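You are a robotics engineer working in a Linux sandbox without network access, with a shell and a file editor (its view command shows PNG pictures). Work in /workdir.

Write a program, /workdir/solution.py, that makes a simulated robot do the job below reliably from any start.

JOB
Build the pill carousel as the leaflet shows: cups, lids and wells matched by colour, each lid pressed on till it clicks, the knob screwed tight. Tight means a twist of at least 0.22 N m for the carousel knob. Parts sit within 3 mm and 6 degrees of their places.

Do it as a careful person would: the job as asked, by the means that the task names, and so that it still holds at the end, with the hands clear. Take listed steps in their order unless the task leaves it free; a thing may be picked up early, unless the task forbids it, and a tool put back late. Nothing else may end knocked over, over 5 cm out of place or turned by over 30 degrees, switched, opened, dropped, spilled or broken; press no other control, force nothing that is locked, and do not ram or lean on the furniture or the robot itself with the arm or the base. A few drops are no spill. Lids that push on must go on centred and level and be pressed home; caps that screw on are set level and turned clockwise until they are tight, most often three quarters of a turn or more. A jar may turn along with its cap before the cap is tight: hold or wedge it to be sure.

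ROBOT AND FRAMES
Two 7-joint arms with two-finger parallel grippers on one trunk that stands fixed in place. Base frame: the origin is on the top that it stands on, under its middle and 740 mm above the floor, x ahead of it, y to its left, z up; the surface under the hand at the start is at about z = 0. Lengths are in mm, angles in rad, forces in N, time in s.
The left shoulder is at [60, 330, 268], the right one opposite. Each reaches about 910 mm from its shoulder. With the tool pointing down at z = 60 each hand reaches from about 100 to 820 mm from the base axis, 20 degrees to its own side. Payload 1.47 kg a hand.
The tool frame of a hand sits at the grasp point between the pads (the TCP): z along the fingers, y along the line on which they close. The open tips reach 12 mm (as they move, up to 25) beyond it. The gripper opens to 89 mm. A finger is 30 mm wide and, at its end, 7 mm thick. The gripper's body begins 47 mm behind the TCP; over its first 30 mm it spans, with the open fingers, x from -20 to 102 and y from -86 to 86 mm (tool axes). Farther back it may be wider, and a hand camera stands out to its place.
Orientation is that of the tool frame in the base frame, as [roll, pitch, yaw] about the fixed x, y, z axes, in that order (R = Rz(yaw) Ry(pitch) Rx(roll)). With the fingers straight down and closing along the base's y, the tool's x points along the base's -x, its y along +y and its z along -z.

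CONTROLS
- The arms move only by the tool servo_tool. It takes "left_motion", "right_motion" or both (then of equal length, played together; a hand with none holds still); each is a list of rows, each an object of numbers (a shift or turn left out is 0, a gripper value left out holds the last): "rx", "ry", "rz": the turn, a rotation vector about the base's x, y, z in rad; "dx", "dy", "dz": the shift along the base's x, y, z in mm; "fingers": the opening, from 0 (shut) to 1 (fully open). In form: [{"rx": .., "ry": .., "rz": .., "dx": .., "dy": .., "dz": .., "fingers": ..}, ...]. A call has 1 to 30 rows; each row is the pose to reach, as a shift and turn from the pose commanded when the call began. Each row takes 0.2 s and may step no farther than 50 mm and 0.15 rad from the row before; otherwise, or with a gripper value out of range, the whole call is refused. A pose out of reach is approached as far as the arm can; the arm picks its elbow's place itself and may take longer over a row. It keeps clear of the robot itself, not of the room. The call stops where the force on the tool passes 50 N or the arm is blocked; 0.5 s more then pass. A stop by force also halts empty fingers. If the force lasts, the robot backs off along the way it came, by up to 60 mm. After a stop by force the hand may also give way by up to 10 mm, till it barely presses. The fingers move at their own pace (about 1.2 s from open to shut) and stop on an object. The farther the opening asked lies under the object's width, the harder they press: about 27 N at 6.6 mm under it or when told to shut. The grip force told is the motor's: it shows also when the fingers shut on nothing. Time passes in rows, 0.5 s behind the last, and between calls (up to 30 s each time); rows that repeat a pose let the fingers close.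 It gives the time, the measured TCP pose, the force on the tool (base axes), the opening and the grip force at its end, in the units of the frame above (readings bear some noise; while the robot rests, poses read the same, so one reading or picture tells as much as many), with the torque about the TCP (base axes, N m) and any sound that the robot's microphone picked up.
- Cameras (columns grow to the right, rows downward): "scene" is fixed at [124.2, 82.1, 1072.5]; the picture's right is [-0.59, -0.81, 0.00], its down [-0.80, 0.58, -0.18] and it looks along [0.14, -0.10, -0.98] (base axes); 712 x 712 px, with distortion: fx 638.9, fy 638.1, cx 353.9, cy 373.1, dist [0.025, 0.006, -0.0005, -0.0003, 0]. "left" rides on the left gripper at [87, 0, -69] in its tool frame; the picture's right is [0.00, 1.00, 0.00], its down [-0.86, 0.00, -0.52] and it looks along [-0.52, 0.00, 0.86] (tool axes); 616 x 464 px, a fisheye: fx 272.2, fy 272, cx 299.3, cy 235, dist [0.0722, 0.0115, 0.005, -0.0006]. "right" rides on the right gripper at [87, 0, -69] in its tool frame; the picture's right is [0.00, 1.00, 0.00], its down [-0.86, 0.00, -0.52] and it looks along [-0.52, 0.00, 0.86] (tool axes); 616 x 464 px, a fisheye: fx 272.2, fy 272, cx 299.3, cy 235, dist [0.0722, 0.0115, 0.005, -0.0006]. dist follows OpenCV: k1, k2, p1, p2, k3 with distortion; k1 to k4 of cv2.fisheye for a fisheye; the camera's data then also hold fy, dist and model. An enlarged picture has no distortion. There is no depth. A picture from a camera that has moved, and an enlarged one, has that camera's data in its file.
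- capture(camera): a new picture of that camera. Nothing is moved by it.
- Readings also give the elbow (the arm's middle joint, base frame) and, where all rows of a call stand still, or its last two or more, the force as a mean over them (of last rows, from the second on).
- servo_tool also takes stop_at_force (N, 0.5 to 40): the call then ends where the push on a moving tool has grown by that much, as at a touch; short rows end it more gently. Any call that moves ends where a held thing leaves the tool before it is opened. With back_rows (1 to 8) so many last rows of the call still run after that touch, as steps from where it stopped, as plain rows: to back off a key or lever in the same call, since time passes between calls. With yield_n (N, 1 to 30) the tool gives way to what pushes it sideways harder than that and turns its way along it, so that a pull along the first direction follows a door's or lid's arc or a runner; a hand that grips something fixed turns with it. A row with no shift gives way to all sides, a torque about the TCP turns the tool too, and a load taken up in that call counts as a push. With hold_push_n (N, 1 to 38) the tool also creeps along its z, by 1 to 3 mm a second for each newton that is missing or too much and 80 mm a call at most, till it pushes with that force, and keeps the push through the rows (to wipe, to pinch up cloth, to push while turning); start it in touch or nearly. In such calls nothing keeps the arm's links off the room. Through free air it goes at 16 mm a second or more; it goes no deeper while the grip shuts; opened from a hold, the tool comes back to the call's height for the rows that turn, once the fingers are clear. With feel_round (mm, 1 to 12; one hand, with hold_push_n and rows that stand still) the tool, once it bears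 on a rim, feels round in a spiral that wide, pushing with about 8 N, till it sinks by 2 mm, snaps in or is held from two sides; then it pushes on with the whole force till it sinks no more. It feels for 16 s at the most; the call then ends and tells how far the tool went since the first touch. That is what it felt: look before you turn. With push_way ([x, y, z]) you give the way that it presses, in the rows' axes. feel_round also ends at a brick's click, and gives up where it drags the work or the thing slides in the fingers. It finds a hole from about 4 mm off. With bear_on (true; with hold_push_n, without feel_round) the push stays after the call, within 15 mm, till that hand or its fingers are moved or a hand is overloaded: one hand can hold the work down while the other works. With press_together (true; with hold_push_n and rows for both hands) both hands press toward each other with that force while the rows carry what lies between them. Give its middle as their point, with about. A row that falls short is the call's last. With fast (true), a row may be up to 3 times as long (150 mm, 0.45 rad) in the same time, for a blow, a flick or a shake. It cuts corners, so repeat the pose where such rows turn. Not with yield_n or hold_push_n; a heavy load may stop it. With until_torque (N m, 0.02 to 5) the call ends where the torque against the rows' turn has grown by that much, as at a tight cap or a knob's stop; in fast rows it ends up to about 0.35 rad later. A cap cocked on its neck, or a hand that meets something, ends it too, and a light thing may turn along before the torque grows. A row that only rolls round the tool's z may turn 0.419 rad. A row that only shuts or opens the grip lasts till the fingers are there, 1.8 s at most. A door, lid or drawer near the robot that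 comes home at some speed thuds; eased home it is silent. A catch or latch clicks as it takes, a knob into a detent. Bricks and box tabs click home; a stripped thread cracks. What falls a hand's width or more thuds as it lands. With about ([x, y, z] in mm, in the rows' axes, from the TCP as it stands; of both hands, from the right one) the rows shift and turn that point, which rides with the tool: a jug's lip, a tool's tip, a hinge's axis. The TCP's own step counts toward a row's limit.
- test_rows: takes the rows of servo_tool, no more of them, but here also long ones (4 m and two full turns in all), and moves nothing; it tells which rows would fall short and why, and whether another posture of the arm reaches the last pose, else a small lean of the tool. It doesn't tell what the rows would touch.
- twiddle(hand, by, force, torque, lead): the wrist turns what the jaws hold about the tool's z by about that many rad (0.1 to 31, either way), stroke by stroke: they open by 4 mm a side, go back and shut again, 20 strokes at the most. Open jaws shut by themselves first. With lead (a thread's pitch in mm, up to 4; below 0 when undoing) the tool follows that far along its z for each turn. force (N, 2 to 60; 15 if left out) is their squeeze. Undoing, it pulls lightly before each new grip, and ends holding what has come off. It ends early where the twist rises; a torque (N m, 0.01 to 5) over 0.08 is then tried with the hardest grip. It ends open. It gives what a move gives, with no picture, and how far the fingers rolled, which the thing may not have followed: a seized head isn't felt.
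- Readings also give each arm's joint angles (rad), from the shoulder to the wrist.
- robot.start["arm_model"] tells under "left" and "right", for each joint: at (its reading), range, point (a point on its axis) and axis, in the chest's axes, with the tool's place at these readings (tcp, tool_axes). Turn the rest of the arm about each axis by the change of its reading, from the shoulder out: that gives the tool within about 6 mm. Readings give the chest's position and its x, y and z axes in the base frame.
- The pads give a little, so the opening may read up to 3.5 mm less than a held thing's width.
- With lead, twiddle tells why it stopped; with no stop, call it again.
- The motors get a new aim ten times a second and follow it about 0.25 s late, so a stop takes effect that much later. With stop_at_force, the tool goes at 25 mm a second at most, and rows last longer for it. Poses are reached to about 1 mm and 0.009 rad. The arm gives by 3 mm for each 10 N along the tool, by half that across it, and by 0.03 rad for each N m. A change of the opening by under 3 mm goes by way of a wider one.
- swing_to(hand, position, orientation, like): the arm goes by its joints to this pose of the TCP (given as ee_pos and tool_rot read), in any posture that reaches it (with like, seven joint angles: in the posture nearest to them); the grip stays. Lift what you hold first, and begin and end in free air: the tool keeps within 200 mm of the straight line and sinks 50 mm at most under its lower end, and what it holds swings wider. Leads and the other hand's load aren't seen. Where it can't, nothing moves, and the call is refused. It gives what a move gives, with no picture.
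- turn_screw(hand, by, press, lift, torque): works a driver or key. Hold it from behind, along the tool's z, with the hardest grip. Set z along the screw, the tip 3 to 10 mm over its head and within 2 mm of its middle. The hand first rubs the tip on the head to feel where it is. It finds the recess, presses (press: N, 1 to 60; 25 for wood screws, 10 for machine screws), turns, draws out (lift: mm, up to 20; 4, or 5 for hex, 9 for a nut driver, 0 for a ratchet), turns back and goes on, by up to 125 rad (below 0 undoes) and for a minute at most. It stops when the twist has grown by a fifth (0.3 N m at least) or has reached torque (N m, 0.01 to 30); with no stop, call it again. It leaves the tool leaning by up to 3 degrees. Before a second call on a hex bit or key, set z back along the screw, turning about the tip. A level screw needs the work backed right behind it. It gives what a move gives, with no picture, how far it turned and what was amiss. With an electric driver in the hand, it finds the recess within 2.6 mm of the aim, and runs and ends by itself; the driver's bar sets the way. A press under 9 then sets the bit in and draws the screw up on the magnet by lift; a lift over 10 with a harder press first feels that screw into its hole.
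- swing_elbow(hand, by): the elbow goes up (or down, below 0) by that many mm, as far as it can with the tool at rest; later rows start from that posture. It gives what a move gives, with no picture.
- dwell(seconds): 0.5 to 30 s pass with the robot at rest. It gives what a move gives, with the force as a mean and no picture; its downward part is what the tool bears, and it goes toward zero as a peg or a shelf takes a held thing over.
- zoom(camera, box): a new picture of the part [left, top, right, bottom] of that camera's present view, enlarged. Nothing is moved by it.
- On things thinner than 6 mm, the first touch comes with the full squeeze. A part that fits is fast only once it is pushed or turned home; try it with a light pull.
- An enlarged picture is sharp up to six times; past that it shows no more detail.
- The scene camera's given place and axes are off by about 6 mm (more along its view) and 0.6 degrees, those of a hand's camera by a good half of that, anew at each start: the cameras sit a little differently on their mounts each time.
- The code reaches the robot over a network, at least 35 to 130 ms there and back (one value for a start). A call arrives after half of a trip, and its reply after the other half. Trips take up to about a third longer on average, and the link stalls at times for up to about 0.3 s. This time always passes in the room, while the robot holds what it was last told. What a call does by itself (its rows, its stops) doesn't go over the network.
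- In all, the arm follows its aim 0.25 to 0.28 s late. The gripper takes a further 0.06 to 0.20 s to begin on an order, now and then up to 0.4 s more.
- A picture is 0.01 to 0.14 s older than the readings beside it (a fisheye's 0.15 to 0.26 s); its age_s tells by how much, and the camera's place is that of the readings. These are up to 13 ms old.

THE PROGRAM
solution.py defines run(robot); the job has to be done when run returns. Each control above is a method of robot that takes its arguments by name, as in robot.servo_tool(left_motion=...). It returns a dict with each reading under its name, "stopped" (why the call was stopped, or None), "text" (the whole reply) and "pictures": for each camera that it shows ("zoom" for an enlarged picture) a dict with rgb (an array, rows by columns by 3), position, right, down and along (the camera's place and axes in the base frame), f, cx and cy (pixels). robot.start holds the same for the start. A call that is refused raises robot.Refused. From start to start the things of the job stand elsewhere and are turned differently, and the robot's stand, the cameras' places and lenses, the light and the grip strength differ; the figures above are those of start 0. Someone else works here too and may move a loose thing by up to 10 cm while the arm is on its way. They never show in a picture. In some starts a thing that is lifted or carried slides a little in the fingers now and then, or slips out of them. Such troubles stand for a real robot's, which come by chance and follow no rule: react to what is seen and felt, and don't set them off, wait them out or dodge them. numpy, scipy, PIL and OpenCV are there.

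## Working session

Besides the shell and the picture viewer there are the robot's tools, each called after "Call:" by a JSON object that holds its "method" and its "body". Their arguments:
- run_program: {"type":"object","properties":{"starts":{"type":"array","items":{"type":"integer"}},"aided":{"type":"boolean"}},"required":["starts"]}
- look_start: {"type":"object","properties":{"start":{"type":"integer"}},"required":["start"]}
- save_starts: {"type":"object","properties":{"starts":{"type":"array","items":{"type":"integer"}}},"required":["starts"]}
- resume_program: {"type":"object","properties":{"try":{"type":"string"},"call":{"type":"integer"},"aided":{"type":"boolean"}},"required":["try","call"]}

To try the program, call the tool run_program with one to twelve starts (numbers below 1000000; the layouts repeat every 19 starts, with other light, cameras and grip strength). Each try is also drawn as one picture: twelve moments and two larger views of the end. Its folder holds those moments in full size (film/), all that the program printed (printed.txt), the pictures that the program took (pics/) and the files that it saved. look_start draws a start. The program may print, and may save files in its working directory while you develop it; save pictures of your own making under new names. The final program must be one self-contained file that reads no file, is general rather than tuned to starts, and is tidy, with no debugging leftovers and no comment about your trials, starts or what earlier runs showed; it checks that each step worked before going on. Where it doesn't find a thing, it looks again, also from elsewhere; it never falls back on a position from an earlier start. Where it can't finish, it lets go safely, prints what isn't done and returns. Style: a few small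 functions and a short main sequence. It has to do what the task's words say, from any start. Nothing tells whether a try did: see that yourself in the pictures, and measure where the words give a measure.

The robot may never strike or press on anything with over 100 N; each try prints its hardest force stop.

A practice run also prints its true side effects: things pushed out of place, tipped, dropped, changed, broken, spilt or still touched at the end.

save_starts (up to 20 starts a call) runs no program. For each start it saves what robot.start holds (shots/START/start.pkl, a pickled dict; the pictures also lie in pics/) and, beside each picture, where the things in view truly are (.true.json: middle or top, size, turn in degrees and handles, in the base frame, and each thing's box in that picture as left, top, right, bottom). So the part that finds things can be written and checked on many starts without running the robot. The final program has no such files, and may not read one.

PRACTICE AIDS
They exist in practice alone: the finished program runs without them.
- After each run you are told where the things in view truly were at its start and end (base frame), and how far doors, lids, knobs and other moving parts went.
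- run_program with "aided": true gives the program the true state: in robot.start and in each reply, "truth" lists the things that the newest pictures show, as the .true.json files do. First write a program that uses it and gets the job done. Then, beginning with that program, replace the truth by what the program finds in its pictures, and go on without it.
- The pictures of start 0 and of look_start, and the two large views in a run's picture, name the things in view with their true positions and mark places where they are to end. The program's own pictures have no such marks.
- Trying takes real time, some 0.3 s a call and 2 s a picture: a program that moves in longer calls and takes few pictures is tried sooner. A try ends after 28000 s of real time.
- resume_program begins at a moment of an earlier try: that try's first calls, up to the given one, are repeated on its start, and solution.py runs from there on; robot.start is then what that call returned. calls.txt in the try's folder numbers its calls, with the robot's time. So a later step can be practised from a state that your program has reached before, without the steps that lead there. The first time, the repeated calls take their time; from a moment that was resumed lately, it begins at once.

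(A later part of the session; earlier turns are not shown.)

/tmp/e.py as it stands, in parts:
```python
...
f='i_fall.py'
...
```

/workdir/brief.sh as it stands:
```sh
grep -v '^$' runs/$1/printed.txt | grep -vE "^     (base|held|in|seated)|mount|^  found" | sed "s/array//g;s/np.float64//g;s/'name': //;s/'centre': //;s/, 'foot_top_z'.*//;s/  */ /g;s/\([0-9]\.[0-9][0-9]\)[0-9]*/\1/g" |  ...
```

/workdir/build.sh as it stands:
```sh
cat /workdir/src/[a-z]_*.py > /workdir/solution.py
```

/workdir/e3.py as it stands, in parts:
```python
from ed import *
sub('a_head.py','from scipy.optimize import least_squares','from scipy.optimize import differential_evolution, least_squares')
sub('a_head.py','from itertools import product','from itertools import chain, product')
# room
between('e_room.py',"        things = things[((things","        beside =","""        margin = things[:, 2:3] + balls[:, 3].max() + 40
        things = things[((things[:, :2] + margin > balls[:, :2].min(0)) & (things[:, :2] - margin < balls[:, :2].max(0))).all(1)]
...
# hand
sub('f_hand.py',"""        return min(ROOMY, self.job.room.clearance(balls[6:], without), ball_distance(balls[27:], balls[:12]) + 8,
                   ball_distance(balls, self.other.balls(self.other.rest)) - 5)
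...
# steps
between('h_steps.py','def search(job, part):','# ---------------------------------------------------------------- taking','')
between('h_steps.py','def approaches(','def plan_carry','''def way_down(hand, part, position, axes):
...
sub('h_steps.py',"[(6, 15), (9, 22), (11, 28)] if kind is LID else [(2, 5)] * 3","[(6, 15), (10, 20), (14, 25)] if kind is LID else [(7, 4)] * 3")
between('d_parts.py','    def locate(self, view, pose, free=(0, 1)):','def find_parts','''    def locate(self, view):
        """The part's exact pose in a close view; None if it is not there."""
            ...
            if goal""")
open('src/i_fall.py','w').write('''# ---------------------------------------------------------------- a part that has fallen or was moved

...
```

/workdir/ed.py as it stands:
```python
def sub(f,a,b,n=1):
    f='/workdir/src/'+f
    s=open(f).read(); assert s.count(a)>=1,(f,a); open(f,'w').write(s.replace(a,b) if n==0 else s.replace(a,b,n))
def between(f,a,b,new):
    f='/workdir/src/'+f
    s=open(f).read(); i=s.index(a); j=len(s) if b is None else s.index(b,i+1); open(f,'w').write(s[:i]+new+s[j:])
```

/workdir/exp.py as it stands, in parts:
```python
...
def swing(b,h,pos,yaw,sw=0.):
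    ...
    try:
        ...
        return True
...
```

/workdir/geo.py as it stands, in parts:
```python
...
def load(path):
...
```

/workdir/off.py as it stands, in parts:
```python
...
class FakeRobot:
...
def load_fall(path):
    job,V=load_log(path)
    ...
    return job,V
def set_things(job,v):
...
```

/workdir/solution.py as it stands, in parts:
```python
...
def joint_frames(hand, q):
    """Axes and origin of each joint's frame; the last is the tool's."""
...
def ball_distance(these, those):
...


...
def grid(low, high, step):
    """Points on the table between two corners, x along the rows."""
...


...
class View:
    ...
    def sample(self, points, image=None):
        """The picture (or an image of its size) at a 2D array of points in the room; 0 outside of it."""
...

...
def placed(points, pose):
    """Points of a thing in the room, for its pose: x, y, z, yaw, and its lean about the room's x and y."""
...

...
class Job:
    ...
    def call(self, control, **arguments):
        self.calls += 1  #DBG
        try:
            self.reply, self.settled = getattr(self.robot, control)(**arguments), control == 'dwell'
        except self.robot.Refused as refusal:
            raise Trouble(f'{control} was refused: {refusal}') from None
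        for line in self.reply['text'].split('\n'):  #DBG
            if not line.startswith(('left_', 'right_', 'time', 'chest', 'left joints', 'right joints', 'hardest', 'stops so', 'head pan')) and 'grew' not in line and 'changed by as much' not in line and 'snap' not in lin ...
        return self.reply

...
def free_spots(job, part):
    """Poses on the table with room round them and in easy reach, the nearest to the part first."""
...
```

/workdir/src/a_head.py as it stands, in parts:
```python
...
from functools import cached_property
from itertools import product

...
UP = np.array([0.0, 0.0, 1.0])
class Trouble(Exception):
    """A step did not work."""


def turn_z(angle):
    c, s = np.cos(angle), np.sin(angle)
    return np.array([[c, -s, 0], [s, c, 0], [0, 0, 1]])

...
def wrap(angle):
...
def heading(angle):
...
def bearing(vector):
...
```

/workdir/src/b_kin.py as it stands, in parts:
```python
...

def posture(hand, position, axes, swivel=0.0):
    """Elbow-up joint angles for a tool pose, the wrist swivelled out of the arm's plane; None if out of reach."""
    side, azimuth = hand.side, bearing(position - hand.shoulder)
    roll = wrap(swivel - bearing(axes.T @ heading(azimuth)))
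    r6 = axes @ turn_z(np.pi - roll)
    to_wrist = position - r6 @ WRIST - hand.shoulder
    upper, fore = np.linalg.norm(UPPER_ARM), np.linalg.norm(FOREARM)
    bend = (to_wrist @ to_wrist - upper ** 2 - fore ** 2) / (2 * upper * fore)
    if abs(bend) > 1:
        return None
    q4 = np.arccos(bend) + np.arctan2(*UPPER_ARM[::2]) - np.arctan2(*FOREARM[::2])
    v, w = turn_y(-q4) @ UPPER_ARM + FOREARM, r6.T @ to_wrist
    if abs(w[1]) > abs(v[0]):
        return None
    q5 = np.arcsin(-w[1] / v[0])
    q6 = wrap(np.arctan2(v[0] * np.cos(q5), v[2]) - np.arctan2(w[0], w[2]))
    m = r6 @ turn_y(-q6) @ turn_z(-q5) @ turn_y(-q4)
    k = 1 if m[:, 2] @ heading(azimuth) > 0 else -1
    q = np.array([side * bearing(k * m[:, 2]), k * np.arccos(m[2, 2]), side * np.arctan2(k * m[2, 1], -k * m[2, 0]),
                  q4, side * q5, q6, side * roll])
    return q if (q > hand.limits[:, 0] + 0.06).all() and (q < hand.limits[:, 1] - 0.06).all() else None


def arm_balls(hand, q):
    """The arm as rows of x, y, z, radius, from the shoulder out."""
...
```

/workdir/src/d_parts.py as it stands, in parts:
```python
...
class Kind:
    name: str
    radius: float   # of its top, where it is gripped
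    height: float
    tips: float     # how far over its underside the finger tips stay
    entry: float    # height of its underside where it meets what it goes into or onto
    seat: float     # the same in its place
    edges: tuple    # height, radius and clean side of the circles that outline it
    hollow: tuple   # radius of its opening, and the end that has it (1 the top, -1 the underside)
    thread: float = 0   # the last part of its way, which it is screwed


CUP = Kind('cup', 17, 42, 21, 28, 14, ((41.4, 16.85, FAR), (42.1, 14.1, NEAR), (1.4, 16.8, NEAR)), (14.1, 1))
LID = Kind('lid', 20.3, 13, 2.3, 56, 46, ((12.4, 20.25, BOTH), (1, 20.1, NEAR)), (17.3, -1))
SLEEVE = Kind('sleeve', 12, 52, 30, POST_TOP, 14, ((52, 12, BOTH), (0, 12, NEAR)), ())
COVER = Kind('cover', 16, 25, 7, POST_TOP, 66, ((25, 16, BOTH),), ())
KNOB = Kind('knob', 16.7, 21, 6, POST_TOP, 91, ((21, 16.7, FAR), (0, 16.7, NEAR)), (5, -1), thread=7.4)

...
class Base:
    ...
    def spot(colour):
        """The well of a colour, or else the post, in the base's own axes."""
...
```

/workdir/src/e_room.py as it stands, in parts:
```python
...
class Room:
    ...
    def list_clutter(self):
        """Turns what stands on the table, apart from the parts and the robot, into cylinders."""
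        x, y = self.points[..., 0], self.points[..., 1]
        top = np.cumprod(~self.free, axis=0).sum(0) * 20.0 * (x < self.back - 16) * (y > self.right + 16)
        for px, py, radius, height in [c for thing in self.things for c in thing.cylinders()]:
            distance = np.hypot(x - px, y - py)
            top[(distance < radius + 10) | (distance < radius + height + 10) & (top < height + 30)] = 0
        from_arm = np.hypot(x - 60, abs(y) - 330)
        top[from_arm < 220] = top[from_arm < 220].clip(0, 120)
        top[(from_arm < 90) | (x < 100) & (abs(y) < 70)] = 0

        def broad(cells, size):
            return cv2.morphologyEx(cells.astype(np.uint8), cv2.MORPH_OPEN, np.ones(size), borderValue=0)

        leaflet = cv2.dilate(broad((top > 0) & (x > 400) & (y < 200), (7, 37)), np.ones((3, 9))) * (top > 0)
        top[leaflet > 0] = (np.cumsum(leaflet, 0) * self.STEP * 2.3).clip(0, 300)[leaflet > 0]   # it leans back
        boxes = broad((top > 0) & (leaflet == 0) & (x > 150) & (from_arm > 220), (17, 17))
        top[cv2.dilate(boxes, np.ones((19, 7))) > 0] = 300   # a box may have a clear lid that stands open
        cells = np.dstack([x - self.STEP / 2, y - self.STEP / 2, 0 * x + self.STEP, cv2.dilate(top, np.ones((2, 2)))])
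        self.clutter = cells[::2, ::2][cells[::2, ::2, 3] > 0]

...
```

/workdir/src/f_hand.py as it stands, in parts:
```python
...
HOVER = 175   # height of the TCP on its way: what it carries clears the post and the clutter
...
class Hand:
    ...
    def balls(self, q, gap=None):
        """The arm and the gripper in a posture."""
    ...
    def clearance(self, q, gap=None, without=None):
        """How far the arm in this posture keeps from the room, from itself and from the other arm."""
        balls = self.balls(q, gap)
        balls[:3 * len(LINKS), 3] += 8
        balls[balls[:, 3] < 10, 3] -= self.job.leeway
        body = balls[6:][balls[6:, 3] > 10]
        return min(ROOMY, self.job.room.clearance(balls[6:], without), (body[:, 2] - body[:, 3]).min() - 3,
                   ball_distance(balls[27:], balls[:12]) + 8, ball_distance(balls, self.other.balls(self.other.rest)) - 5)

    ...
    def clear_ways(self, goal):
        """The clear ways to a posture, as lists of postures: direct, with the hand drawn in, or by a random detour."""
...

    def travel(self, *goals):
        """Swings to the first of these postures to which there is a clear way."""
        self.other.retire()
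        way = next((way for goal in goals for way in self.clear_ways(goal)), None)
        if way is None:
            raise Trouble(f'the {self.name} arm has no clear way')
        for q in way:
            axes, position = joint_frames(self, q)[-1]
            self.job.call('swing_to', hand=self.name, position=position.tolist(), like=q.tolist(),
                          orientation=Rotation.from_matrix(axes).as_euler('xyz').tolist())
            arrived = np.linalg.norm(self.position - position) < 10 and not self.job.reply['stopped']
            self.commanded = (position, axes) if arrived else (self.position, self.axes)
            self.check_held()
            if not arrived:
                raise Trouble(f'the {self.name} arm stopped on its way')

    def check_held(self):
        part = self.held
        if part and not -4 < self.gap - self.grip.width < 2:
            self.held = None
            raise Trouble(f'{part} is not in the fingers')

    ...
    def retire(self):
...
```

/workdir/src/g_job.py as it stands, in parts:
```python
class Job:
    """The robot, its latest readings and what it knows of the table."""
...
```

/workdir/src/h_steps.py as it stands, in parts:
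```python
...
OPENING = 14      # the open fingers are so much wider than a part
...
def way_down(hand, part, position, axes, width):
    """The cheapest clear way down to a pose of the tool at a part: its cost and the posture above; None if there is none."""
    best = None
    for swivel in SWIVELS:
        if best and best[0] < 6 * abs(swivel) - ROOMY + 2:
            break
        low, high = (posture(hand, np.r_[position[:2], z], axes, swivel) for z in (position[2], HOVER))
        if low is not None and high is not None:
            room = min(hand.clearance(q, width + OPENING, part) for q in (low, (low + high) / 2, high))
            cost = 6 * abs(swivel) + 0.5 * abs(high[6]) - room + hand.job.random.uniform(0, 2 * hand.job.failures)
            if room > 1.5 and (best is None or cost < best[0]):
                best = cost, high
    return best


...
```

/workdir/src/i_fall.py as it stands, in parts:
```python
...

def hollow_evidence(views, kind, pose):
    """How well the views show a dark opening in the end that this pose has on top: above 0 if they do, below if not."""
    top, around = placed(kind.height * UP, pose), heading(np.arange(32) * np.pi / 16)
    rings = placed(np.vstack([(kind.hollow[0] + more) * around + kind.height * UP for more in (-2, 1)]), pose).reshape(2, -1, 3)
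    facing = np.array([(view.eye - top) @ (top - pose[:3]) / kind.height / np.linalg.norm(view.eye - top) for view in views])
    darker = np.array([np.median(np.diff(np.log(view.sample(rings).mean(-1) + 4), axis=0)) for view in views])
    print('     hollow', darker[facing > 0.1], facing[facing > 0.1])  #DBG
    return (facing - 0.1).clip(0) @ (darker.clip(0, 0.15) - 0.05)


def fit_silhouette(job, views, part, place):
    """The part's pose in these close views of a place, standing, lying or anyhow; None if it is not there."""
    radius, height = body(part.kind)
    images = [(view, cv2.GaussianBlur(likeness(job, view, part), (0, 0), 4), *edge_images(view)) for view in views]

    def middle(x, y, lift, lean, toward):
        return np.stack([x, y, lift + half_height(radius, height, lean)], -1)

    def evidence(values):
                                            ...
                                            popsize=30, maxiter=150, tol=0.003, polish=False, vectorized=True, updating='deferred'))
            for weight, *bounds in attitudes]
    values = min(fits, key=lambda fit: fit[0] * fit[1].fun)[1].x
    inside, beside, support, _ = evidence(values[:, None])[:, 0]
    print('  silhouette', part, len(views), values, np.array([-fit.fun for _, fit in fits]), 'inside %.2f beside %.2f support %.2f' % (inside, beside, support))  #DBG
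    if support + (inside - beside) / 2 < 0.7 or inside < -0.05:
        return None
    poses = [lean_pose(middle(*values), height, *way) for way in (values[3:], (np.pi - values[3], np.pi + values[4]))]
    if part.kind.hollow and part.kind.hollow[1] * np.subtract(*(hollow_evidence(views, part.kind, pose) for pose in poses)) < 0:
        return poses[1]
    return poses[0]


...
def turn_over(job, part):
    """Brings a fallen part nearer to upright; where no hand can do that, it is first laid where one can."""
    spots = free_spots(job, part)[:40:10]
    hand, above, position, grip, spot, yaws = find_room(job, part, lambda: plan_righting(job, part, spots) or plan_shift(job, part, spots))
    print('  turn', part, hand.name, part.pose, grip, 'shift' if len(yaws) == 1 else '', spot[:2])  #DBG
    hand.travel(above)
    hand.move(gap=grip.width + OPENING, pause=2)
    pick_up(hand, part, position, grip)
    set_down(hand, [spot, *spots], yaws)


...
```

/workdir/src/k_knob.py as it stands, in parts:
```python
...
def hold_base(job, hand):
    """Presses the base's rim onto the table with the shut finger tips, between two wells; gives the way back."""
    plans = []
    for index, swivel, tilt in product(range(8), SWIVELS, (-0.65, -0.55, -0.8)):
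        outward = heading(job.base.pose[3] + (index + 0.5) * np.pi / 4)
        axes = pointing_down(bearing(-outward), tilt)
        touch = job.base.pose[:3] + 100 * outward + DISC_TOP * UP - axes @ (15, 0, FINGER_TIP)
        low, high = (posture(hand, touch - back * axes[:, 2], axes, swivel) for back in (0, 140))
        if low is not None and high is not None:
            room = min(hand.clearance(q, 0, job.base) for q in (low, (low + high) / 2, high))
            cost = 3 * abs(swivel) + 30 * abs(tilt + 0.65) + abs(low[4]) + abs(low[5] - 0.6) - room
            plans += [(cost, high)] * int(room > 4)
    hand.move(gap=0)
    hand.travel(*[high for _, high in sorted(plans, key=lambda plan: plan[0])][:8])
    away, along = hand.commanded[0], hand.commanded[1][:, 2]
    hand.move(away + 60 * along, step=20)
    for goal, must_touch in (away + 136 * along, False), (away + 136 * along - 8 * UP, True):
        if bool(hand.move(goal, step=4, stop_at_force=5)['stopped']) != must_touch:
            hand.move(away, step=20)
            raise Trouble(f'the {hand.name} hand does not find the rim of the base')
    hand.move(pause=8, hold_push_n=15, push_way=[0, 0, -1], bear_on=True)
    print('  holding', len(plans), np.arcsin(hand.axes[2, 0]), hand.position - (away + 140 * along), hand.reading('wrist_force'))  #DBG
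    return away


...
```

```bash
cd /workdir; cat > e4.py <<'E'
from ed import *
sub('a_head.py','''    """A step did not work."""
''','''    """A step did not work."""


class Refusal(Trouble):
    """The robot did not take a call, and nothing moved."""
''')
sub('a_head.py','from itertools import product','from itertools import islice, product')
sub('f_hand.py',"raise Trouble(f'{control} was refused","raise Refusal(f'{control} was refused")
between('f_hand.py','    def travel(self','    def check_held','''    def swing(self, q, halvings=1):
        """Swings straight to a posture, in halves if the robot refuses the whole; tells whether it did."""
        axes, position = joint_frames(self, q)[-1]
        try:
            self.job.call('swing_to', hand=self.name, position=position.tolist(), like=q.tolist(),
                          orientation=Rotation.from_matrix(axes).as_euler('xyz').tolist())
        except Refusal:
            print('  refused', self.name, halvings, self.joints, q, position, self.held)  #DBG
            return halvings > 0 and all(self.swing(via, halvings - 1) for via in ((self.joints + q) / 2, q))
        print('  DIVERTED', q, self.joints) if abs(self.joints - q).max() > 0.5 else 0  #DBG
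        arrived = np.linalg.norm(self.position - position) < 10 and not self.job.reply['stopped']
        self.commanded = (position, axes) if arrived else (self.position, self.axes)
        self.check_held()
        if not arrived:
            raise Trouble(f'the {self.name} arm stopped on its way')
        return True

    def travel(self, *goals):
        """Goes to the first of these postures to which there is a clear way that the robot takes."""
        self.other.retire()
        for goal in goals:
            for passed_over in range(2):
                way = next(islice(self.clear_ways(goal), passed_over, None), None)
                if way is None:
                    break
                if all(self.swing(q) for q in way):
                    return
        raise Trouble(f'the {self.name} arm has no clear way')

''')
sub('f_hand.py',"ball_distance(balls[27:], balls[:12]) + 8, ","ball_distance(balls[27:], balls[:12]) + 8, ball_distance(balls[18:27], balls[:9]) + 4,\n                   ")
sub('e_room.py','np.ones((19, 7))','np.ones((45, 7))')
sub('d_parts.py',"    hollow: tuple   # radius of its opening, and the end that has it (1 the top, -1 the underside)","    hollow: int     # the end that is open: 1 the top, -1 the underside, 0 both")
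sub('d_parts.py',", (14.1, 1))",", 1)")
sub('d_parts.py',", (17.3, -1))",", -1)")
sub('d_parts.py',", ())",", 0)",0)
sub('d_parts.py',", (5, -1), thread",", -1, thread")
between('i_fall.py','def hollow_evidence','def fit_silhouette','''def hollow_evidence(views, kind, pose):
    """Above 0 if the views show an opening, and so uneven light, in the end that this pose has on top; below if not."""
    disc = grid((-21, -21), (21, 21), 1)
    disc, top, evidence = disc[np.linalg.norm(disc, axis=-1) < kind.radius - 2] + kind.height * UP, placed(kind.height * UP, pose), 0
    for view in views:
        light = np.log(view.sample(placed(disc, pose)[None])[0].mean(-1) + 4)
        uneven = np.std(light - disc @ np.linalg.lstsq(disc, light, rcond=None)[0])
        facing = (view.eye - top) @ (top - pose[:3]) / kind.height / np.linalg.norm(view.eye - top)
        evidence += max(facing - 0.1, 0) * (min(uneven, 0.2) - 0.09)
    print('     hollow %.3f' % evidence)  #DBG
    return evidence


''')
sub('i_fall.py',"if part.kind.hollow and part.kind.hollow[1] * np.subtract","if part.kind.hollow * np.subtract")
sub('i_fall.py',"    spots = free_spots(job, part)[:40:10]\n    hand, above","    spots = [spot for spot in free_spots(job, part) if np.linalg.norm(spot[:2] - part.pose[:2]) > 50][:40:10]\n    hand, above")
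E
python e4.py; sh build.sh; cat exp_flip.py >> solution.py; echo "SEED, PARTS = 0, (15, 18, 12, 4)" >> solution.py; python -c "import ast;ast.parse(open('solution.py').read());print('ok')"; grep -n "balls\[18" -A2 solution.py
```

```text
okTraceback (most recent call last):
  File "/workdir/e4.py", line 10, in <module>
    sub('f_hand.py',"raise Trouble(f'{control} was refused","raise Refusal(f'{control} was refused")
    ~~~^^^^^^^^^^^^^^^^^^^^^^^^^^^^^^^^^^^^^^^^^^^^^^^^^^^^^^^^^^^^^^^^^^^^^^^^^^^^^^^^^^^^^^^^^^^^^
  File "/workdir/ed.py", line 3, in sub
    s=open(f).read(); assert s.count(a)>=1,(f,a); open(f,'w').write(s.replace(a,b) if n==0 else s.replace(a,b,n))
                             ^^^^^^^^^^^^^
AssertionError: ('/workdir/src/f_hand.py', "raise Trouble(f'{control} was refused")
```

```bash
cd /workdir; python - <<'E'
s=open('e4.py').read()
i=s.index("sub('a_head.py','''"); j=s.index("sub('f_hand.py',\"raise")
s=s[:i]+s[j:].replace("sub('f_hand.py',\"raise","sub('g_job.py',\"raise")
open('e4.py','w').write(s)
E
python e4.py; sh build.sh; cat exp_flip.py >> solution.py; echo "SEED, PARTS = 0, (15, 18, 12, 4)" >> solution.py; python -c "import ast;ast.parse(open('solution.py').read());print('ok')"; grep -n "balls\[18" -A2 solution.py; grep -c "class Refusal" solution.py
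```

```text
ok
588:                   ball_distance(balls[27:], balls[:12]) + 8, ball_distance(balls[18:27], balls[:9]) + 4,
589-                   ball_distance(balls, self.other.balls(self.other.rest)) - 5)
590-
1
```

Call:
{"method": "run_program", "body": {"starts": [38,39], "aided": true}}

```text
start 38: the program ran to its end; ended at 896 s after 406 calls; force stops 0; side effects: none; picture: runs/036_start38/film.png
truly, at the start (base frame, mm): carousel base middle [345.0, -71.0, 50.0], turned -92.0 degrees; red pill cup middle [139.0, 234.0, 21.0], turned 34.0 degrees; orange pill cup middle [453.0, 241.0, 21.0], turned 56.0 degrees; yellow pill cup middle [427.0, 150.0, 21.0], turned -79.0 degrees; green pill cup middle [333.0, 305.0, 21.0], turned 80.0 degrees; blue pill cup middle [303.0, 86.0, 21.0], turned -69.0 degrees; purple pill cup middle [187.0, 19.0, 21.0], turned -49.0 degrees; pink pill cup middle [339.0, 230.0, 21.0], turned -120.0 degrees; grey pill cup middle [205.0, 177.0, 21.0], turned -68.0 degrees; spacer sleeve middle [426.0, 72.0, 26.0], turned -103.0 degrees; carousel cover middle [651.0, 213.0, 13.0], turned 114.0 degrees; red cup lid middle [321.0, -248.0, 7.0], turned -90.0 degrees; orange cup lid middle [259.0, -318.0, 7.0], turned 105.0 degrees; yellow cup lid middle [387.0, -228.0, 7.0], turned -67.0 degrees; green cup lid middle [226.0, -246.0, 7.0], turned -155.0 degrees; blue cup lid middle [271.0, -391.0, 7.0], turned 24.0 degrees
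truly, at the end (base frame, mm): carousel base middle [345.0, -71.0, 50.0], turned -92.0 degrees; red pill cup middle [139.0, 234.0, 21.0], turned 34.0 degrees; orange pill cup middle [453.0, 241.0, 21.0], turned 56.0 degrees; yellow pill cup middle [427.0, 150.0, 21.0], turned -79.0 degrees; green pill cup middle [333.0, 305.0, 21.0], turned 80.0 degrees; blue pill cup middle [303.0, 86.0, 21.0], turned -69.0 degrees; purple pill cup middle [187.0, 19.0, 21.0], turned -49.0 degrees; pink pill cup middle [339.0, 230.0, 21.0], turned -120.0 degrees; grey pill cup middle [456.0, -214.0, 21.0], turned 140.0 degrees; spacer sleeve middle [426.0, 72.0, 26.0], turned -103.0 degrees; carousel cover middle [651.0, 213.0, 13.0], turned 114.0 degrees; red cup lid middle [321.0, -248.0, 7.0], turned -90.0 degrees; orange cup lid middle [259.0, -318.0, 7.0], turned 105.0 degrees; yellow cup lid middle [387.0, -228.0, 7.0], turned -67.0 degrees; green cup lid middle [226.0, -246.0, 7.0], turned -155.0 degrees; blue cup lid middle [356.0, -516.0, 7.0], turned 43.0 degrees










































































































































































































































































































































































































































































































































































































































































































































































































































































































































































































































































































































































































































































































































































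



























































































































































































































































































































































































































































































































































































































































































































































































































































































































































































































































































































































































END 895.7 632.0364413261414 0

start 39: the program ran to its end; ended at 867 s after 388 calls; force stops 0; side effects: none; picture: runs/036_start39/film.png
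truly, at the start (base frame, mm): carousel base middle [336.0, 14.0, 50.0], turned -91.0 degrees; red pill cup middle [314.0, 416.0, 21.0], turned 5.0 degrees; orange pill cup middle [453.0, 194.0, 21.0], turned -136.0 degrees; yellow pill cup middle [374.0, 183.0, 21.0], turned 102.0 degrees; green pill cup middle [433.0, 282.0, 21.0], turned -89.0 degrees; blue pill cup middle [287.0, 282.0, 21.0], turned 142.0 degrees; purple pill cup middle [165.0, 107.0, 21.0], turned -95.0 degrees; pink pill cup middle [354.0, 321.0, 21.0], turned 122.0 degrees; grey pill cup middle [196.0, 269.0, 21.0], turned -165.0 degrees; spacer sleeve middle [397.0, 402.0, 26.0], turned -17.0 degrees; carousel cover middle [622.0, 268.0, 13.0], turned 35.0 degrees; red cup lid middle [325.0, -151.0, 7.0], turned -101.0 degrees; orange cup lid middle [368.0, -362.0, 7.0], turned 45.0 degrees; yellow cup lid middle [473.0, -212.0, 7.0], turned -145.0 degrees; green cup lid middle [155.0, -43.0, 7.0], turned 98.0 degrees; blue cup lid middle [210.0, -296.0, 7.0], turned -84.0 degrees
truly, at the end (base frame, mm): carousel base middle [336.0, 14.0, 50.0], turned -91.0 degrees; red pill cup middle [314.0, 416.0, 21.0], turned 5.0 degrees; orange pill cup middle [453.0, 194.0, 21.0], turned -136.0 degrees; yellow pill cup middle [374.0, 183.0, 21.0], turned 102.0 degrees; green pill cup middle [433.0, 282.0, 21.0], turned -89.0 degrees; blue pill cup middle [287.0, 282.0, 21.0], turned 142.0 degrees; purple pill cup middle [165.0, 107.0, 21.0], turned -95.0 degrees; pink pill cup middle [354.0, 321.0, 21.0], turned 122.0 degrees; grey pill cup middle [255.0, -129.0, 21.0], turned -14.0 degrees; spacer sleeve middle [397.0, 402.0, 26.0], turned -17.0 degrees; carousel cover middle [622.0,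 268.0, 13.0], turned 35.0 degrees; red cup lid middle [325.0, -151.0, 7.0], turned -101.0 degrees; orange cup lid middle [368.0, -362.0, 7.0], turned 45.0 degrees; yellow cup lid middle [473.0, -212.0, 7.0], turned -145.0 degrees; green cup lid middle [155.0, -43.0, 7.0], turned 98.0 degrees; blue cup lid middle [457.0, -396.0, 7.0], turned -97.0 degrees


























































































































































































































































































































































































































































































































































































































































































































































































































































































































































































































































































































































































































































































































































































































































































































































































































































































































































































































































































































































































































































































































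











































































































































































































































































































































































































































END 867.2 608.0034999847412 0
```

```bash
cd /workdir; for s in 38 39; do sh brief.sh 036_start$s 170 | grep -vE "silhouette|hollow|TRUTH|take the"; echo ======; done
```

```text
FLIP the blue lid
 refused right 1 [ 1.14 0.46 -1.35 2.21 0.1 1.8 2.69] [ 1.11 -0.22 -1.54 2.2 -0.05 1.5 0.34] [ 345.32 -452.86 175. ] the blue lid
 refused right 0 [ 1.14 0.46 -1.35 2.21 0.1 1.8 2.69] [ 1.12 0.12 -1.45 2.2 0.02 1.65 1.52] [ 314.32 -419.52 180.71] the blue lid
 > 112.0 servo_tool the right forearm leant on something, up to 59 N
 > 112.0 servo_tool stopped in row 11 (right hand): the arm was blocked (forearm on something outside); the commanded pose is now the measured one
 > 113.6 servo_tool the right forearm leant on something, up to 13 N
 > 115.7 servo_tool the right forearm leant on something, up to 6 N
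 FOUND middle [ 327.24 -447.06 20.3 ] lean 90 toward -40
 expected toward -40
 refused left 1 [ 1.11 1.05 0.5 0.86 -0.96 0.94 -2.12] [ 0.75 0.97 0.67 1.31 0.44 0.23 -1.19] [ 331.74 -430.15 175. ] the blue lid
RECOVER the blue lid
 FOUND middle [ 331.16 -440.87 6.5 ] lean 180 toward -180
 turn the blue lid right [ 331.16 -440.87 13. 3.14 -0. -3.14] Grip(foot=([-1.03, 0. , 38.08]), yaw=0.0, tilt=(-0.57), width=40.6) [ 380. -465.]
 FOUND middle [ 379.01 -469.28 20.3 ] lean 90 toward 160
 turn the blue lid right [ 385.11 -471.53 20.3 2.79 -0.54 -1.47] Grip(foot=([-17.36, 0. , 24.67]), yaw=0.0, tilt=(0.97), width=40.6) [ 355. -515.]
 FOUND middle [ 355.9 -516.01 6.5 ] lean 0 toward 0
FLIP the black knob
 FOUND middle [ 355.31 -439.68 16.7 ] lean 90 toward 38
 expected toward 40
RECOVER the black knob
 FOUND middle [ 355.31 -439.91 10.5 ] lean 180 toward -180
 turn the black knob right [ 355.31 -439.91 21. 3.14 -0. -3.14] Grip(foot=([-11.78, 0. , 33.43]), yaw=3.14, tilt=(0.97), width=33.4) [ 405. -465.]
 FOUND middle [ 401.5 -462.61 16.7 ] lean 90 toward -111
 turn the black knob right [ 405.18 -452.77 16.7 4.35 1.47 -0.55] Grip(foot=([-15.15, 0. , 27.19]), yaw=(3.14), tilt=(0.86), width=33.4) [ 455. -465.]
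 FOUND middle [ 452.72 -463.49 10.5 ] lean 0 toward 0
FLIP the grey lid
 FOUND middle [ 348.15 -369.91 20.3 ] lean 90 toward 119
 expected toward 120
RECOVER the grey lid
 FOUND middle [ 379.46 -340.42 6.5 ] lean 180 toward -180
 turn the grey lid left [ 379.46 -340.42 13. 3.14 -0. -3.14] Grip(foot=([-1.03, 0. , 38.08]), yaw=0.0, tilt=(-0.57), width=40.6) [ 330. -365.]
 refused left 1 [ 0.2 1.23 1.21 1.4 -0.18 0.64 -1.24] [ 0.63 1.03 0.81 1.02 -0.15 1.05 1.98] [ 344.4 -347.84 175. ] the grey lid
 FOUND middle [ 328.23 -363.11 20.3 ] lean 90 toward -130
 turn the grey lid right [ 332.43 -358.15 20.3 4.01 1.2 -1.01] Grip(foot=([-17.7 , 0. , 24.12]), yaw=0.0, tilt=(1.07), width=40.6) [ 380. -340.]
 refused right 1 [ 1.26 -0.33 -1.14 2.22 -0.05 1.55 1.93] [ 1.52 1.14 -1.45 2. 0.21 1.69 1.95] [ 388.23 -330.2 175. ] the grey lid
 FOUND middle [ 381.39 -340.26 6.5 ] lean 0 toward 0
FLIP the grey cup
 FOUND middle [ 480.5 -215.63 17. ] lean 90 toward 81
 expected toward 80
 refused right 1 [ 0.23 -0.46 0.01 2.17 0.01 1.43 1.86] [ 1.63 -0.27 -1.58 3.04 -0.15 -0.91 -0.29] [ 467.5 -244.55 175. ] the grey cup
RECOVER the grey cup
 FOUND middle [ 480.26 -240.3 21. ] lean 180 toward -180
 turn the grey cup right [ 480.26 -240.3 42. 3.14 -0. -3.14] Grip(foot=([10.57, 0. , 30.32]), yaw=0.0, tilt=(-0.67), width=34) [ 480. -190.]
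 FOUND middle [ 482.82 -190.56 17. ] lean 90 toward -90
 turn the grey cup right [ 482.72 -169.56 17. -1.57 1.57 0.01] Grip(foot=([-18.43, 0. , 26.07]), yaw=0.0, tilt=(1.07), width=34) [ 455. -215.]
 FOUND middle [ 455.99 -214.3 21. ] lean 0 toward 0
END 895.7 632.03 0
======
FLIP the blue lid
 FOUND middle [ 380.28 -278.61 20.3 ] lean 90 toward -159
 expected toward -160
RECOVER the blue lid
 FOUND middle [ 430.41 -428.16 6.5 ] lean 180 toward -180
 turn the blue lid left [ 430.41 -428.16 13. 3.14 -0. -3.14] Grip(foot=([-1.03, 0. , 38.08]), yaw=0.0, tilt=(-0.57), width=40.6) [ 505. -378.]
 FOUND middle [ 505.43 -376.37 20.3 ] lean 90 toward -50
 turn the blue lid right [ 501.22 -371.42 20.3 -0.87 1.2 1.02] Grip(foot=([-15.91, 0. , 27.15]), yaw=(3.14), tilt=(0.94), width=40.6) [ 455. -403.]
 FOUND middle [ 457.16 -395.64 6.5 ] lean 0 toward 0
FLIP the black knob
 FOUND middle [ 230.48 -105.77 16.7 ] lean 90 toward 0
 expected toward 0
NOFLIP the left arm has no clear way
RECOVER the black knob
 FOUND middle [180.15 21.89 10.5 ] lean 180 toward -180
 turn the black knob left [180.15 21.89 21. 3.14 -0. -3.14] Grip(foot=([-14.66, 0. , 31.01]), yaw=3.14, tilt=(1.07), width=33.4) [ 230. -103.]
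 FOUND middle [ 228.73 -103.46 16.7 ] lean 90 toward -61
 turn the black knob left [223.57 -94.31 16.7 -1.06 1.37 0.77] Grip(foot=([-17.21, 0. , 26.03]), yaw=0.0, tilt=(1.07), width=33.4) [180. 22.]
 FOUND middle [181.13 21.41 10.5 ] lean 0 toward 0
FLIP the grey lid
 refused right 1 [-1.08 -0.56 1.61 2.33 -0.06 1.61 2.4 ] [-1.13 0.13 1.28 2.15 -0.03 1.52 0.19] [ 376.1 -278. 175. ] the grey lid
 FOUND middle [ 354.87 -277.65 20.3 ] lean 90 toward 0
 expected toward 0
RECOVER the grey lid
 FOUND middle [480.06 347.57 6.5 ] lean 180 toward -180
 turn the grey lid left [480.06 347.57 13. 3.14 -0. -3.14] Grip(foot=([-1.03, 0. , 38.08]), yaw=0.0, tilt=(-0.57), width=40.6) [505. 397.]
 FOUND middle [509.25 397.13 20.3 ] lean 90 toward 90
 turn the grey lid left [509.21 390.63 20.3 1.56 -1.57 0.01] Grip(foot=([ 0. , 0. , 35.3]), yaw=0.0, tilt=(-1.11e-16), width=40.6) shift [480. 347.]
 FOUND middle [479.54 347.56 20.3 ] lean 90 toward -119
 turn the grey lid left [482.72 353.23 20.3 4.2 1.37 -0.77] Grip(foot=([-17.36, 0. , 24.67]), yaw=0.0, tilt=(0.97), width=40.6) [455. 122.]
 FOUND middle [455.47 120.94 6.5 ] lean 0 toward 0
FLIP the grey cup
 refused left 1 [ 0.31 -0.5 0.16 2.66 0.02 1.57 -0.1 ] [-0.51 0.44 1.85 2.46 -0.86 1.82 2.85] [273.7 161.09 175. ] the grey cup
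 refused left 0 [ 0.02 -0.03 0.89 2.56 -0.42 1.69 1.38] [-0.51 0.44 1.85 2.46 -0.86 1.82 2.85] [273.7 161.09 175. ] the grey cup
 refused left 1 [ 0.22 -0.45 0.02 2.17 0.01 1.43 1.37] [-0.51 0.44 1.85 2.46 -0.86 1.82 2.85] [273.7 161.09 175. ] the grey cup
 refused left 0 [-0.08 -0. 0.86 2.31 -0.43 1.62 2.11] [-0.51 0.44 1.85 2.46 -0.86 1.82 2.85] [273.7 161.09 175. ] the grey cup
NOFLIP the left arm has no clear way
RECOVER the grey cup
 FOUND middle [ 230.36 -103.4 17. ] lean 90 toward -80
 turn the grey cup left [226.88 -82.69 17. -1.4 1.55 0.26] Grip(foot=([-17.33, 0. , 28.86]), yaw=0.0, tilt=(0.97), width=34) [ 255. -128.]
 FOUND middle [ 255.34 -128.44 21. ] lean 0 toward 0
END 867.2 608.00 0
======
```

```bash
cd /workdir; export OMP_NUM_THREADS=1; cat > t25.py <<'E'
from off import *
job,V=load_fall('runs/036_start38'); H={h.name:h for h in job.hands}
v=[v for v in V if v.things][0]; set_things(job,v); print(job.room.back,job.room.right)
for m in job.D['moves']:
    if 100<m[1]<117:
        h=H[m[0]]; print(m[0],m[1],m[2],m[5],'from',m[6],m[7],'to',m[8],m[9],m[10],m[11])
        for q in m[7],m[9]:
            B=arm_balls(h,q); f=joint_frames(h,q); print('   elbow',f[2][1],'wrist',f[4][1],'clear',np.array([job.room.clearance(b[None]) for b in B[6:]]).round(), 'ymin',(B[:,1]-B[:,3]).min().round(),'zmin',(B[6:,2]-B[6:,3]).min().round())
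E
python t25.py; grep -n "" runs/036_start38/calls.txt | awk '$2>98 && $2<117' | tr '\n' ';'; ls runs/036_start38/film
```

```text
792.0 -640.0
right 101.4 [  0.     0.   147.06] {} from [ 281.19 -388.     27.94] [ 0.84  0.81 -0.96  2.23  0.37  1.5   2.58] to [ 279.3 -388.7  176.1] [ 1.14  0.46 -1.35  2.21  0.1   1.8   2.69] False [-0.3  0.3 -0.6]
   elbow [ 248.06 -185.41  447.81] wrist [ 454.04 -346.94  213.73] clear [ 67. 165. 228. 257. 311. 335. 348. 352. 354. 379. 356. 334. 339. 338. 338. 334. 304. 267. 256. 224. 194. 166. 154. 143.  62.  91.  56.] ymin -446.0 zmin 62.0
   elbow [ 165.84 -222.98  524.81] wrist [ 450.52 -353.98  366.36] clear [144. 168. 193. 235. 304. 340. 360. 374. 387. 338. 314. 290. 293. 295. 297. 315. 309. 303. 264. 223. 183. 222. 242. 262. 194. 207. 201.] ymin -457.0 zmin 212.0
right 109.4 [   0.02   -0.09 -123.74] {} from [ 345.32 -452.86  175.  ] [ 1.12 -0.23 -1.55  2.19 -0.05  1.5   0.35] to [ 345.6 -449.8   52.1] [ 1.57 -0.52 -2.03  2.3  -0.31  1.2   0.52] False [0.2 0.6 1. ]
   elbow [  78.79 -411.52  553.67] wrist [ 385.29 -520.46  421.37] clear [ 78. 170. 194. 227. 233. 220. 208. 203. 199. 150. 126. 101.  85.  80.  76. 102. 104. 106.  75.  46.  16.  55.  76.  96.  48.  68.  88.] ymin -624.0 zmin 257.0
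   elbow [ 106.36 -495.84  510.8 ] wrist [ 381.36 -528.76  294.93] clear [139.  80.  83. 196. 178. 161. 136. 124. 112.  69.  47.  26.   6.   3.   0.  33.  45.  57.  36.  21.   6.  47.  68.  89.  52.  72.  92.] ymin -640.0 zmin 133.0
right 112.0 [  0.   0. -28.] {'stop_at_force': 3} from [ 345.34 -452.95   51.26] [ 1.57 -0.52 -2.03  2.3  -0.31  1.2   0.52] to [ 345.  -456.1   37. ] [ 1.59 -0.55 -2.07  2.3  -0.36  1.17  0.54] True [ 0.5  0.2 -0.7]
   elbow [ 106.36 -495.84  510.8 ] wrist [ 381.36 -528.76  294.93] clear [139.  80.  83. 196. 178. 161. 136. 124. 112.  69.  47.  26.   6.   3.   0.  33.  45.  57.  36.  21.   6.  47.  68.  89.  52.  72.  92.] ymin -640.0 zmin 133.0
   elbow [ 109.92 -504.06  504.25] wrist [ 379.62 -533.87  281.36] clear [139.  77.  81. 191. 173. 155. 129. 116. 103.  61.  40.  20.  -1.  -4.  -7.  26.  37.  49.  29.  15.   0.  41.  62.  84.  47.  67.  86.] ymin -647.0 zmin 120.0
right 113.6 [0. 0. 0.] {} from [ 345.  -456.1   37. ] [ 1.59 -0.55 -2.07  2.3  -0.36  1.17  0.54] to [ 344.6 -457.    37.2] [ 1.59 -0.55 -2.07  2.3  -0.36  1.17  0.54] False [-0.1  0.2  0. ]
   elbow [ 109.92 -504.06  504.25] wrist [ 379.62 -533.87  281.36] clear [139.  77.  81. 191. 173. 155. 129. 116. 103.  61.  40.  20.  -1.  -4.  -7.  26.  37.  49.  29.  15.   0.  41.  62.  84.  47.  67.  86.] ymin -647.0 zmin 120.0
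   elbow [ 110.24 -504.    504.23] wrist [ 379.87 -533.51  281.19] clear [139.  77.  81. 191. 173. 155. 129. 116. 103.  61.  40.  20.  -1.  -4.  -7.  26.  38.  50.  30.  15.   1.  42.  63.  84.  48.  67.  87.] ymin -647.0 zmin 120.0
right 115.7 [  0.   0. 138.] {} from [ 345.  -456.1   37. ] [ 1.59 -0.55 -2.07  2.3  -0.36  1.17  0.54] to [ 345.  -456.8  173.1] [ 1.12 -0.2  -1.56  2.2  -0.04  1.49  0.33] False [ 0.1  0.6 -0.2]
   elbow [ 110.24 -504.    504.23] wrist [ 379.87 -533.51  281.19] clear [139.  77.  81. 191. 173. 155. 129. 116. 103.  61.  40.  20.  -1.  -4.  -7.  26.  38.  50.  30.  15.   1.  42.  63.  84.  48.  67.  87.] ymin -647.0 zmin 120.0
   elbow [  81.69 -405.28  555.17] wrist [ 384.95 -520.16  420.45] clear [ 78. 171. 195. 228. 237. 224. 214. 209. 205. 156. 132. 108.  91.  87.  82. 107. 108. 109.  78.  47.  17.  56.  76.  96.  46.  66.  85.] ymin -623.0 zmin 256.0
55:55 99.2 s servo_tool;56:56 101.4 s servo_tool;57:57 104.5 s swing_to;58:58 108.0 s swing_to;59:59 109.4 s servo_tool;60:60 112.0 s servo_tool;61:61 113.6 s servo_tool;62:62 115.7 s servo_tool;00_0s.png
01_28s.png
02_84s.png
03_108s.png
04_159s.png
05_203s.png
06_292s.png
07_366s.png
08_515s.png
09_643s.png
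10_835s.png
11_896s.png
```

```bash
cd /workdir; export OMP_NUM_THREADS=1; cat > t26.py <<'E'
from off import *
def follow(hand,q,shift,steps=4,W=np.ones(7)):
    for _ in range(steps):
        fr=joint_frames(hand,q); tcp=fr[-1][1]
        ax=np.array([fr[k][0][:,2]*hand.side if k%2==0 else fr[k][0][:,1] for k in range(7)])
        org=np.array([f[1] for f in fr])
        J=np.vstack([np.cross(ax,tcp-org).T,ax.T])
        q=q+W*(np.linalg.pinv(J*W)@np.r_[shift/steps,0,0,0])
    return q
rows=[]
for path in glob.glob('runs/036_*')+glob.glob('runs/034_*')+glob.glob('runs/029_start2[0-5]'):
    D=pickle.load(open(path+'/views.pkl','rb')); job=Job(FakeRobot(D['start'])); H={h.name:h for h in job.hands}
    for m in D['moves']:
        if m[2][2]<-60 and np.linalg.norm(m[3])<0.02 and not m[10]:
            h=H[m[0]]; a,b=m[7],m[9]; fa=joint_frames(h,a); fb=joint_frames(h,b)
            p=follow(h,a,m[2],8); fp=joint_frames(h,p)
            # same swivel
            sw=wrap(h.side*a[6]+bearing(fa[-1][0].T@heading(bearing(fa[-1][1]-h.shoulder))))
            s=posture(h,fb[-1][1],fb[-1][0],sw)
            rows.append((np.linalg.norm(fp[2][1]-fb[2][1]), -1 if s is None else np.linalg.norm(joint_frames(h,s)[2][1]-fb[2][1]), sw, np.arcsin(fa[-1][0][2,0]), m[2][2],a,b,p))
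R=np.array([r[:5] for r in rows]); print(len(R),np.percentile(R[:,0],[50,90,99,100]),np.percentile(R[:,1],[50,90,99,100]))
for r in sorted(rows,key=lambda r:-max(r[0],r[1]))[:16]: print(np.array(r[:5]),r[5],r[6],r[7])
E
python t26.py
```

```text
373 [  3.03   9.84  74.88 285.58] [  2.04  44.42 142.02 262.82]
[ 285.58   37.29   -1.19   -0.57 -123.54] [-2.08 -1.45  0.82  2.91  1.28  1.96  0.98] [-1.13 -0.59  0.35  3.08  1.19  0.78  1.02] [-2.03 -1.22  1.59  3.03  1.98  1.59  0.82]
[  14.35  262.82    0.8     0.97 -127.92] [ 0.59 -0.79 -0.65  3.    0.64  0.99 -2.03] [ 1.3  -0.01 -1.25  2.92  1.29  1.   -2.87] [ 1.14 -0.04 -1.24  2.93  1.18  0.93 -2.91]
[   3.77  254.55    1.19    1.07 -126.78] [-0.19 -0.69  0.18  3.03  1.16  1.44 -2.4 ] [-0.15  0.05  0.24  2.95  1.4   1.08 -2.97] [-0.1   0.04  0.21  2.97  1.42  1.06 -2.97]
[ 226.76   -1.      0.43   -0.6  -129.44] [-0.18 -0.87 -0.48  3.09 -0.71  0.33 -2.79] [ 0.7  -0.65 -1.58  2.89 -2.36  0.39 -1.51] [-0.6   0.11  0.42  3.15  0.19 -0.69 -3.17]
[  18.37  153.46   -0.79   -0.5  -124.71] [-0.04  0.37  1.58  2.21 -0.98  1.17 -1.07] [ 0.36  0.59  1.11  2.25 -1.3   1.08 -0.8 ] [ 0.33  0.64  1.09  2.25 -1.37  1.08 -0.8 ]
[  63.4   144.71    0.      1.07 -126.5 ] [ 1.64 -0.27 -1.59  3.04 -0.15 -0.92 -0.28] [ 2.39 -1.02 -2.4   2.85 -0.17 -1.36 -0.82] [ 2.24 -1.15 -2.54  2.84 -0.3  -1.28 -1.  ]
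[  82.66  140.98    0.02    1.07 -126.52] [ 1.44 -0.44 -1.47  3.09 -0.29 -0.8  -0.46] [ 2.24 -1.04 -2.38  2.92 -0.33 -1.23 -0.97] [ 2.04 -1.21 -2.53  2.91 -0.45 -1.12 -1.22]
[  3.83 118.19  -0.95  -0.65 -60.5 ] [ 1.2   0.27 -0.97  2.3   1.01  1.1   0.75] [ 1.2   0.44 -0.84  2.3   1.25  1.05  0.64] [ 1.22  0.45 -0.84  2.3   1.27  1.05  0.64]
[  2.95 115.44  -0.93  -0.65 -60.5 ] [ 1.16  0.25 -0.92  2.29  0.99  1.09  0.77] [ 1.16  0.43 -0.79  2.29  1.24  1.03  0.66] [ 1.18  0.43 -0.8   2.29  1.25  1.03  0.66]
[  50.51  106.36    0.05    0.92 -126.02] [ 0.1  -0.23  1.22  2.89  0.15 -0.55  0.2 ] [-1.01 -0.77  2.31  2.78 -0.04 -1.03  0.69] [-0.87 -0.85  2.47  2.8   0.13 -0.96  0.81]
[104.97   2.52   0.02  -0.25 -87.84] [ 1.22  1.16  0.35  0.41 -0.07  1.64  1.37] [ 1.12  1.11  0.44  0.81 -0.16  1.33  1.38] [ 1.02  0.76  0.47  1.5  -0.17  1.    1.42]
[  30.42  104.88    0.04    0.97 -124.32] [ 2.59  0.18 -1.34  2.81  0.12 -0.65  0.17] [ 2.02  0.81 -0.77  2.69 -0.03 -1.06  0.65] [ 2.07  0.89 -0.72  2.68  0.01 -1.05  0.75]
[  71.62   98.18    0.01    0.97 -127.19] [ 1.27 -0.59 -1.27  3.04 -0.28 -0.45 -0.57] [ 2.12 -0.92 -2.24  2.93 -0.28 -0.91 -1.01] [ 1.98 -1.09 -2.4   2.93 -0.33 -0.86 -1.28]
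[   6.16   95.07   -0.01   -0.2  -124.02] [ 0.28 -0.36 -0.74  2.48 -0.05  0.94  1.54] [ 0.4   0.05 -0.85  2.59  0.45  0.58  1.1 ] [ 0.41  0.04 -0.89  2.61  0.39  0.55  1.12]
[  4.79  93.84  -0.03  -0.25 -87.84] [ 2.5  -0.15 -1.07  2.25 -0.    1.17  0.57] [ 2.48  0.19 -1.09  2.34  0.36  0.96  0.26] [ 2.47  0.18 -1.09  2.36  0.33  0.95  0.28]
[   8.73   87.55    0.06   -0.6  -116.1 ] [ 1.51 -0.63 -0.95  2.57 -0.1   1.43  0.82] [ 1.84 -0.29 -1.37  2.7   0.01  1.03  0.55] [ 1.75 -0.26 -1.35  2.71 -0.01  1.01  0.49]
```

```bash
cd /workdir; export OMP_NUM_THREADS=1; cat t_plan.py; cp -r src old/src6; cat > e4.py <<'E'
from ed import *
sub('b_kin.py','''    return q if (q > hand.limits[:, 0] + 0.06).all() and (q < hand.limits[:, 1] - 0.06).all() else None
''','''    return q if within_limits(hand, q) else None


def straight_way(hand, q, goal):
    """The first, middle and last posture of a straight move of the TCP, with the least motion of the joints."""
    way = [q]
    for target in [*np.linspace(joint_frames(hand, q)[-1][1], goal, 7)[1:], goal]:
        frames = joint_frames(hand, way[-1])
        axes = np.array([turn[:, 1] if k % 2 else hand.side * turn[:, 2] for k, (turn, _) in enumerate(frames)])
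        origins = np.array([origin for _, origin in frames])
        jacobian, rest = np.c_[np.cross(axes, origins[-1] - origins), axes].T, target - origins[-1]
        way.append(way[-1] + np.linalg.pinv(jacobian) @ np.r_[rest, 0, 0, 0])
    return [way[0], way[3], way[-1]] if np.linalg.norm(rest) < 3 and within_limits(hand, np.array(way)) else []
''')
sub('b_kin.py','''def posture(hand''','''def within_limits(hand, q):
    return (q > hand.limits[:, 0] + 0.06).all() and (q < hand.limits[:, 1] - 0.06).all()


def posture(hand''')
sub('h_steps.py','''        low, high = (posture(hand, np.r_[position[:2], z], axes, swivel) for z in (position[2], HOVER))
        if low is not None and high is not None:
            room = min(hand.clearance(q, width + OPENING, part) for q in (low, (low + high) / 2, high))
''','''        high = posture(hand, np.r_[position[:2], HOVER], axes, swivel)
        if high is not None and (way := straight_way(hand, high, position)):
            room = min(hand.clearance(q, width + OPENING, part) for q in way)
''')
sub('k_knob.py','''        low, high = (posture(hand, touch - back * axes[:, 2], axes, swivel) for back in (0, 140))
        if low is not None and high is not None:
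            room = min(hand.clearance(q, 0, job.base) for q in (low, (low + high) / 2, high))
            cost = 3 * abs(swivel) + 30 * abs(tilt + 0.65) + abs(low[4]) + abs(low[5] - 0.6) - room
''','''        high = posture(hand, touch - 140 * axes[:, 2], axes, swivel)
        if high is not None and (way := straight_way(hand, high, touch)):
            room = min(hand.clearance(q, 0, job.base) for q in way)
            cost = 3 * abs(swivel) + 30 * abs(tilt + 0.65) + abs(way[-1][4]) + abs(way[-1][5] - 0.6) - room
''')
E
python e4.py
```

```text
from off import *
import sys,time
ims=[]
for s in map(int,sys.argv[1:]):
    job,V,base=calibrated(s); job.base=base; T=geo.truth(s); job.robot=KinRobot(job.robot.start); job.robot.r.update(text='',stopped=None)
    for h in job.hands: h.choose_rest()
    t=time.time(); find_parts(V,job.loose,[base],job.table_grid()); job.room=Room(V,[base,*job.loose]); ims.append(show_room(job.room))
    print(s,round(time.time()-t,1),' '.join(f'{p.colour[:2]}{p.kind.name[0]}:' + (f'{p.merit:.2f}' if p.pose is not None else 'NONE') for p in job.loose))
    for p in list(job.loose):
        t=time.time()
        try:
            hand,q,goal=choose_carry(job,p); ax=joint_frames(hand,q)[-1][0]; t=time.time()-t
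            c=plan_carry(job,p,[goal],np.arcsin(ax[2,0]))[0]
            print(f'{p.colour[:2]}{p.kind.name[0]}',hand.name[0],round(c),'' if goal[2] else (p.pose[:2],round(float(np.arcsin(ax[2,0])),2),goal[:2]),f'{t:.1f}s',end=' | ')
        except Trouble as e: print(e,p.pose)
        p.pose=None; base.fitted.append(p)
    print()
save(ims,2,scale=0.9)
```

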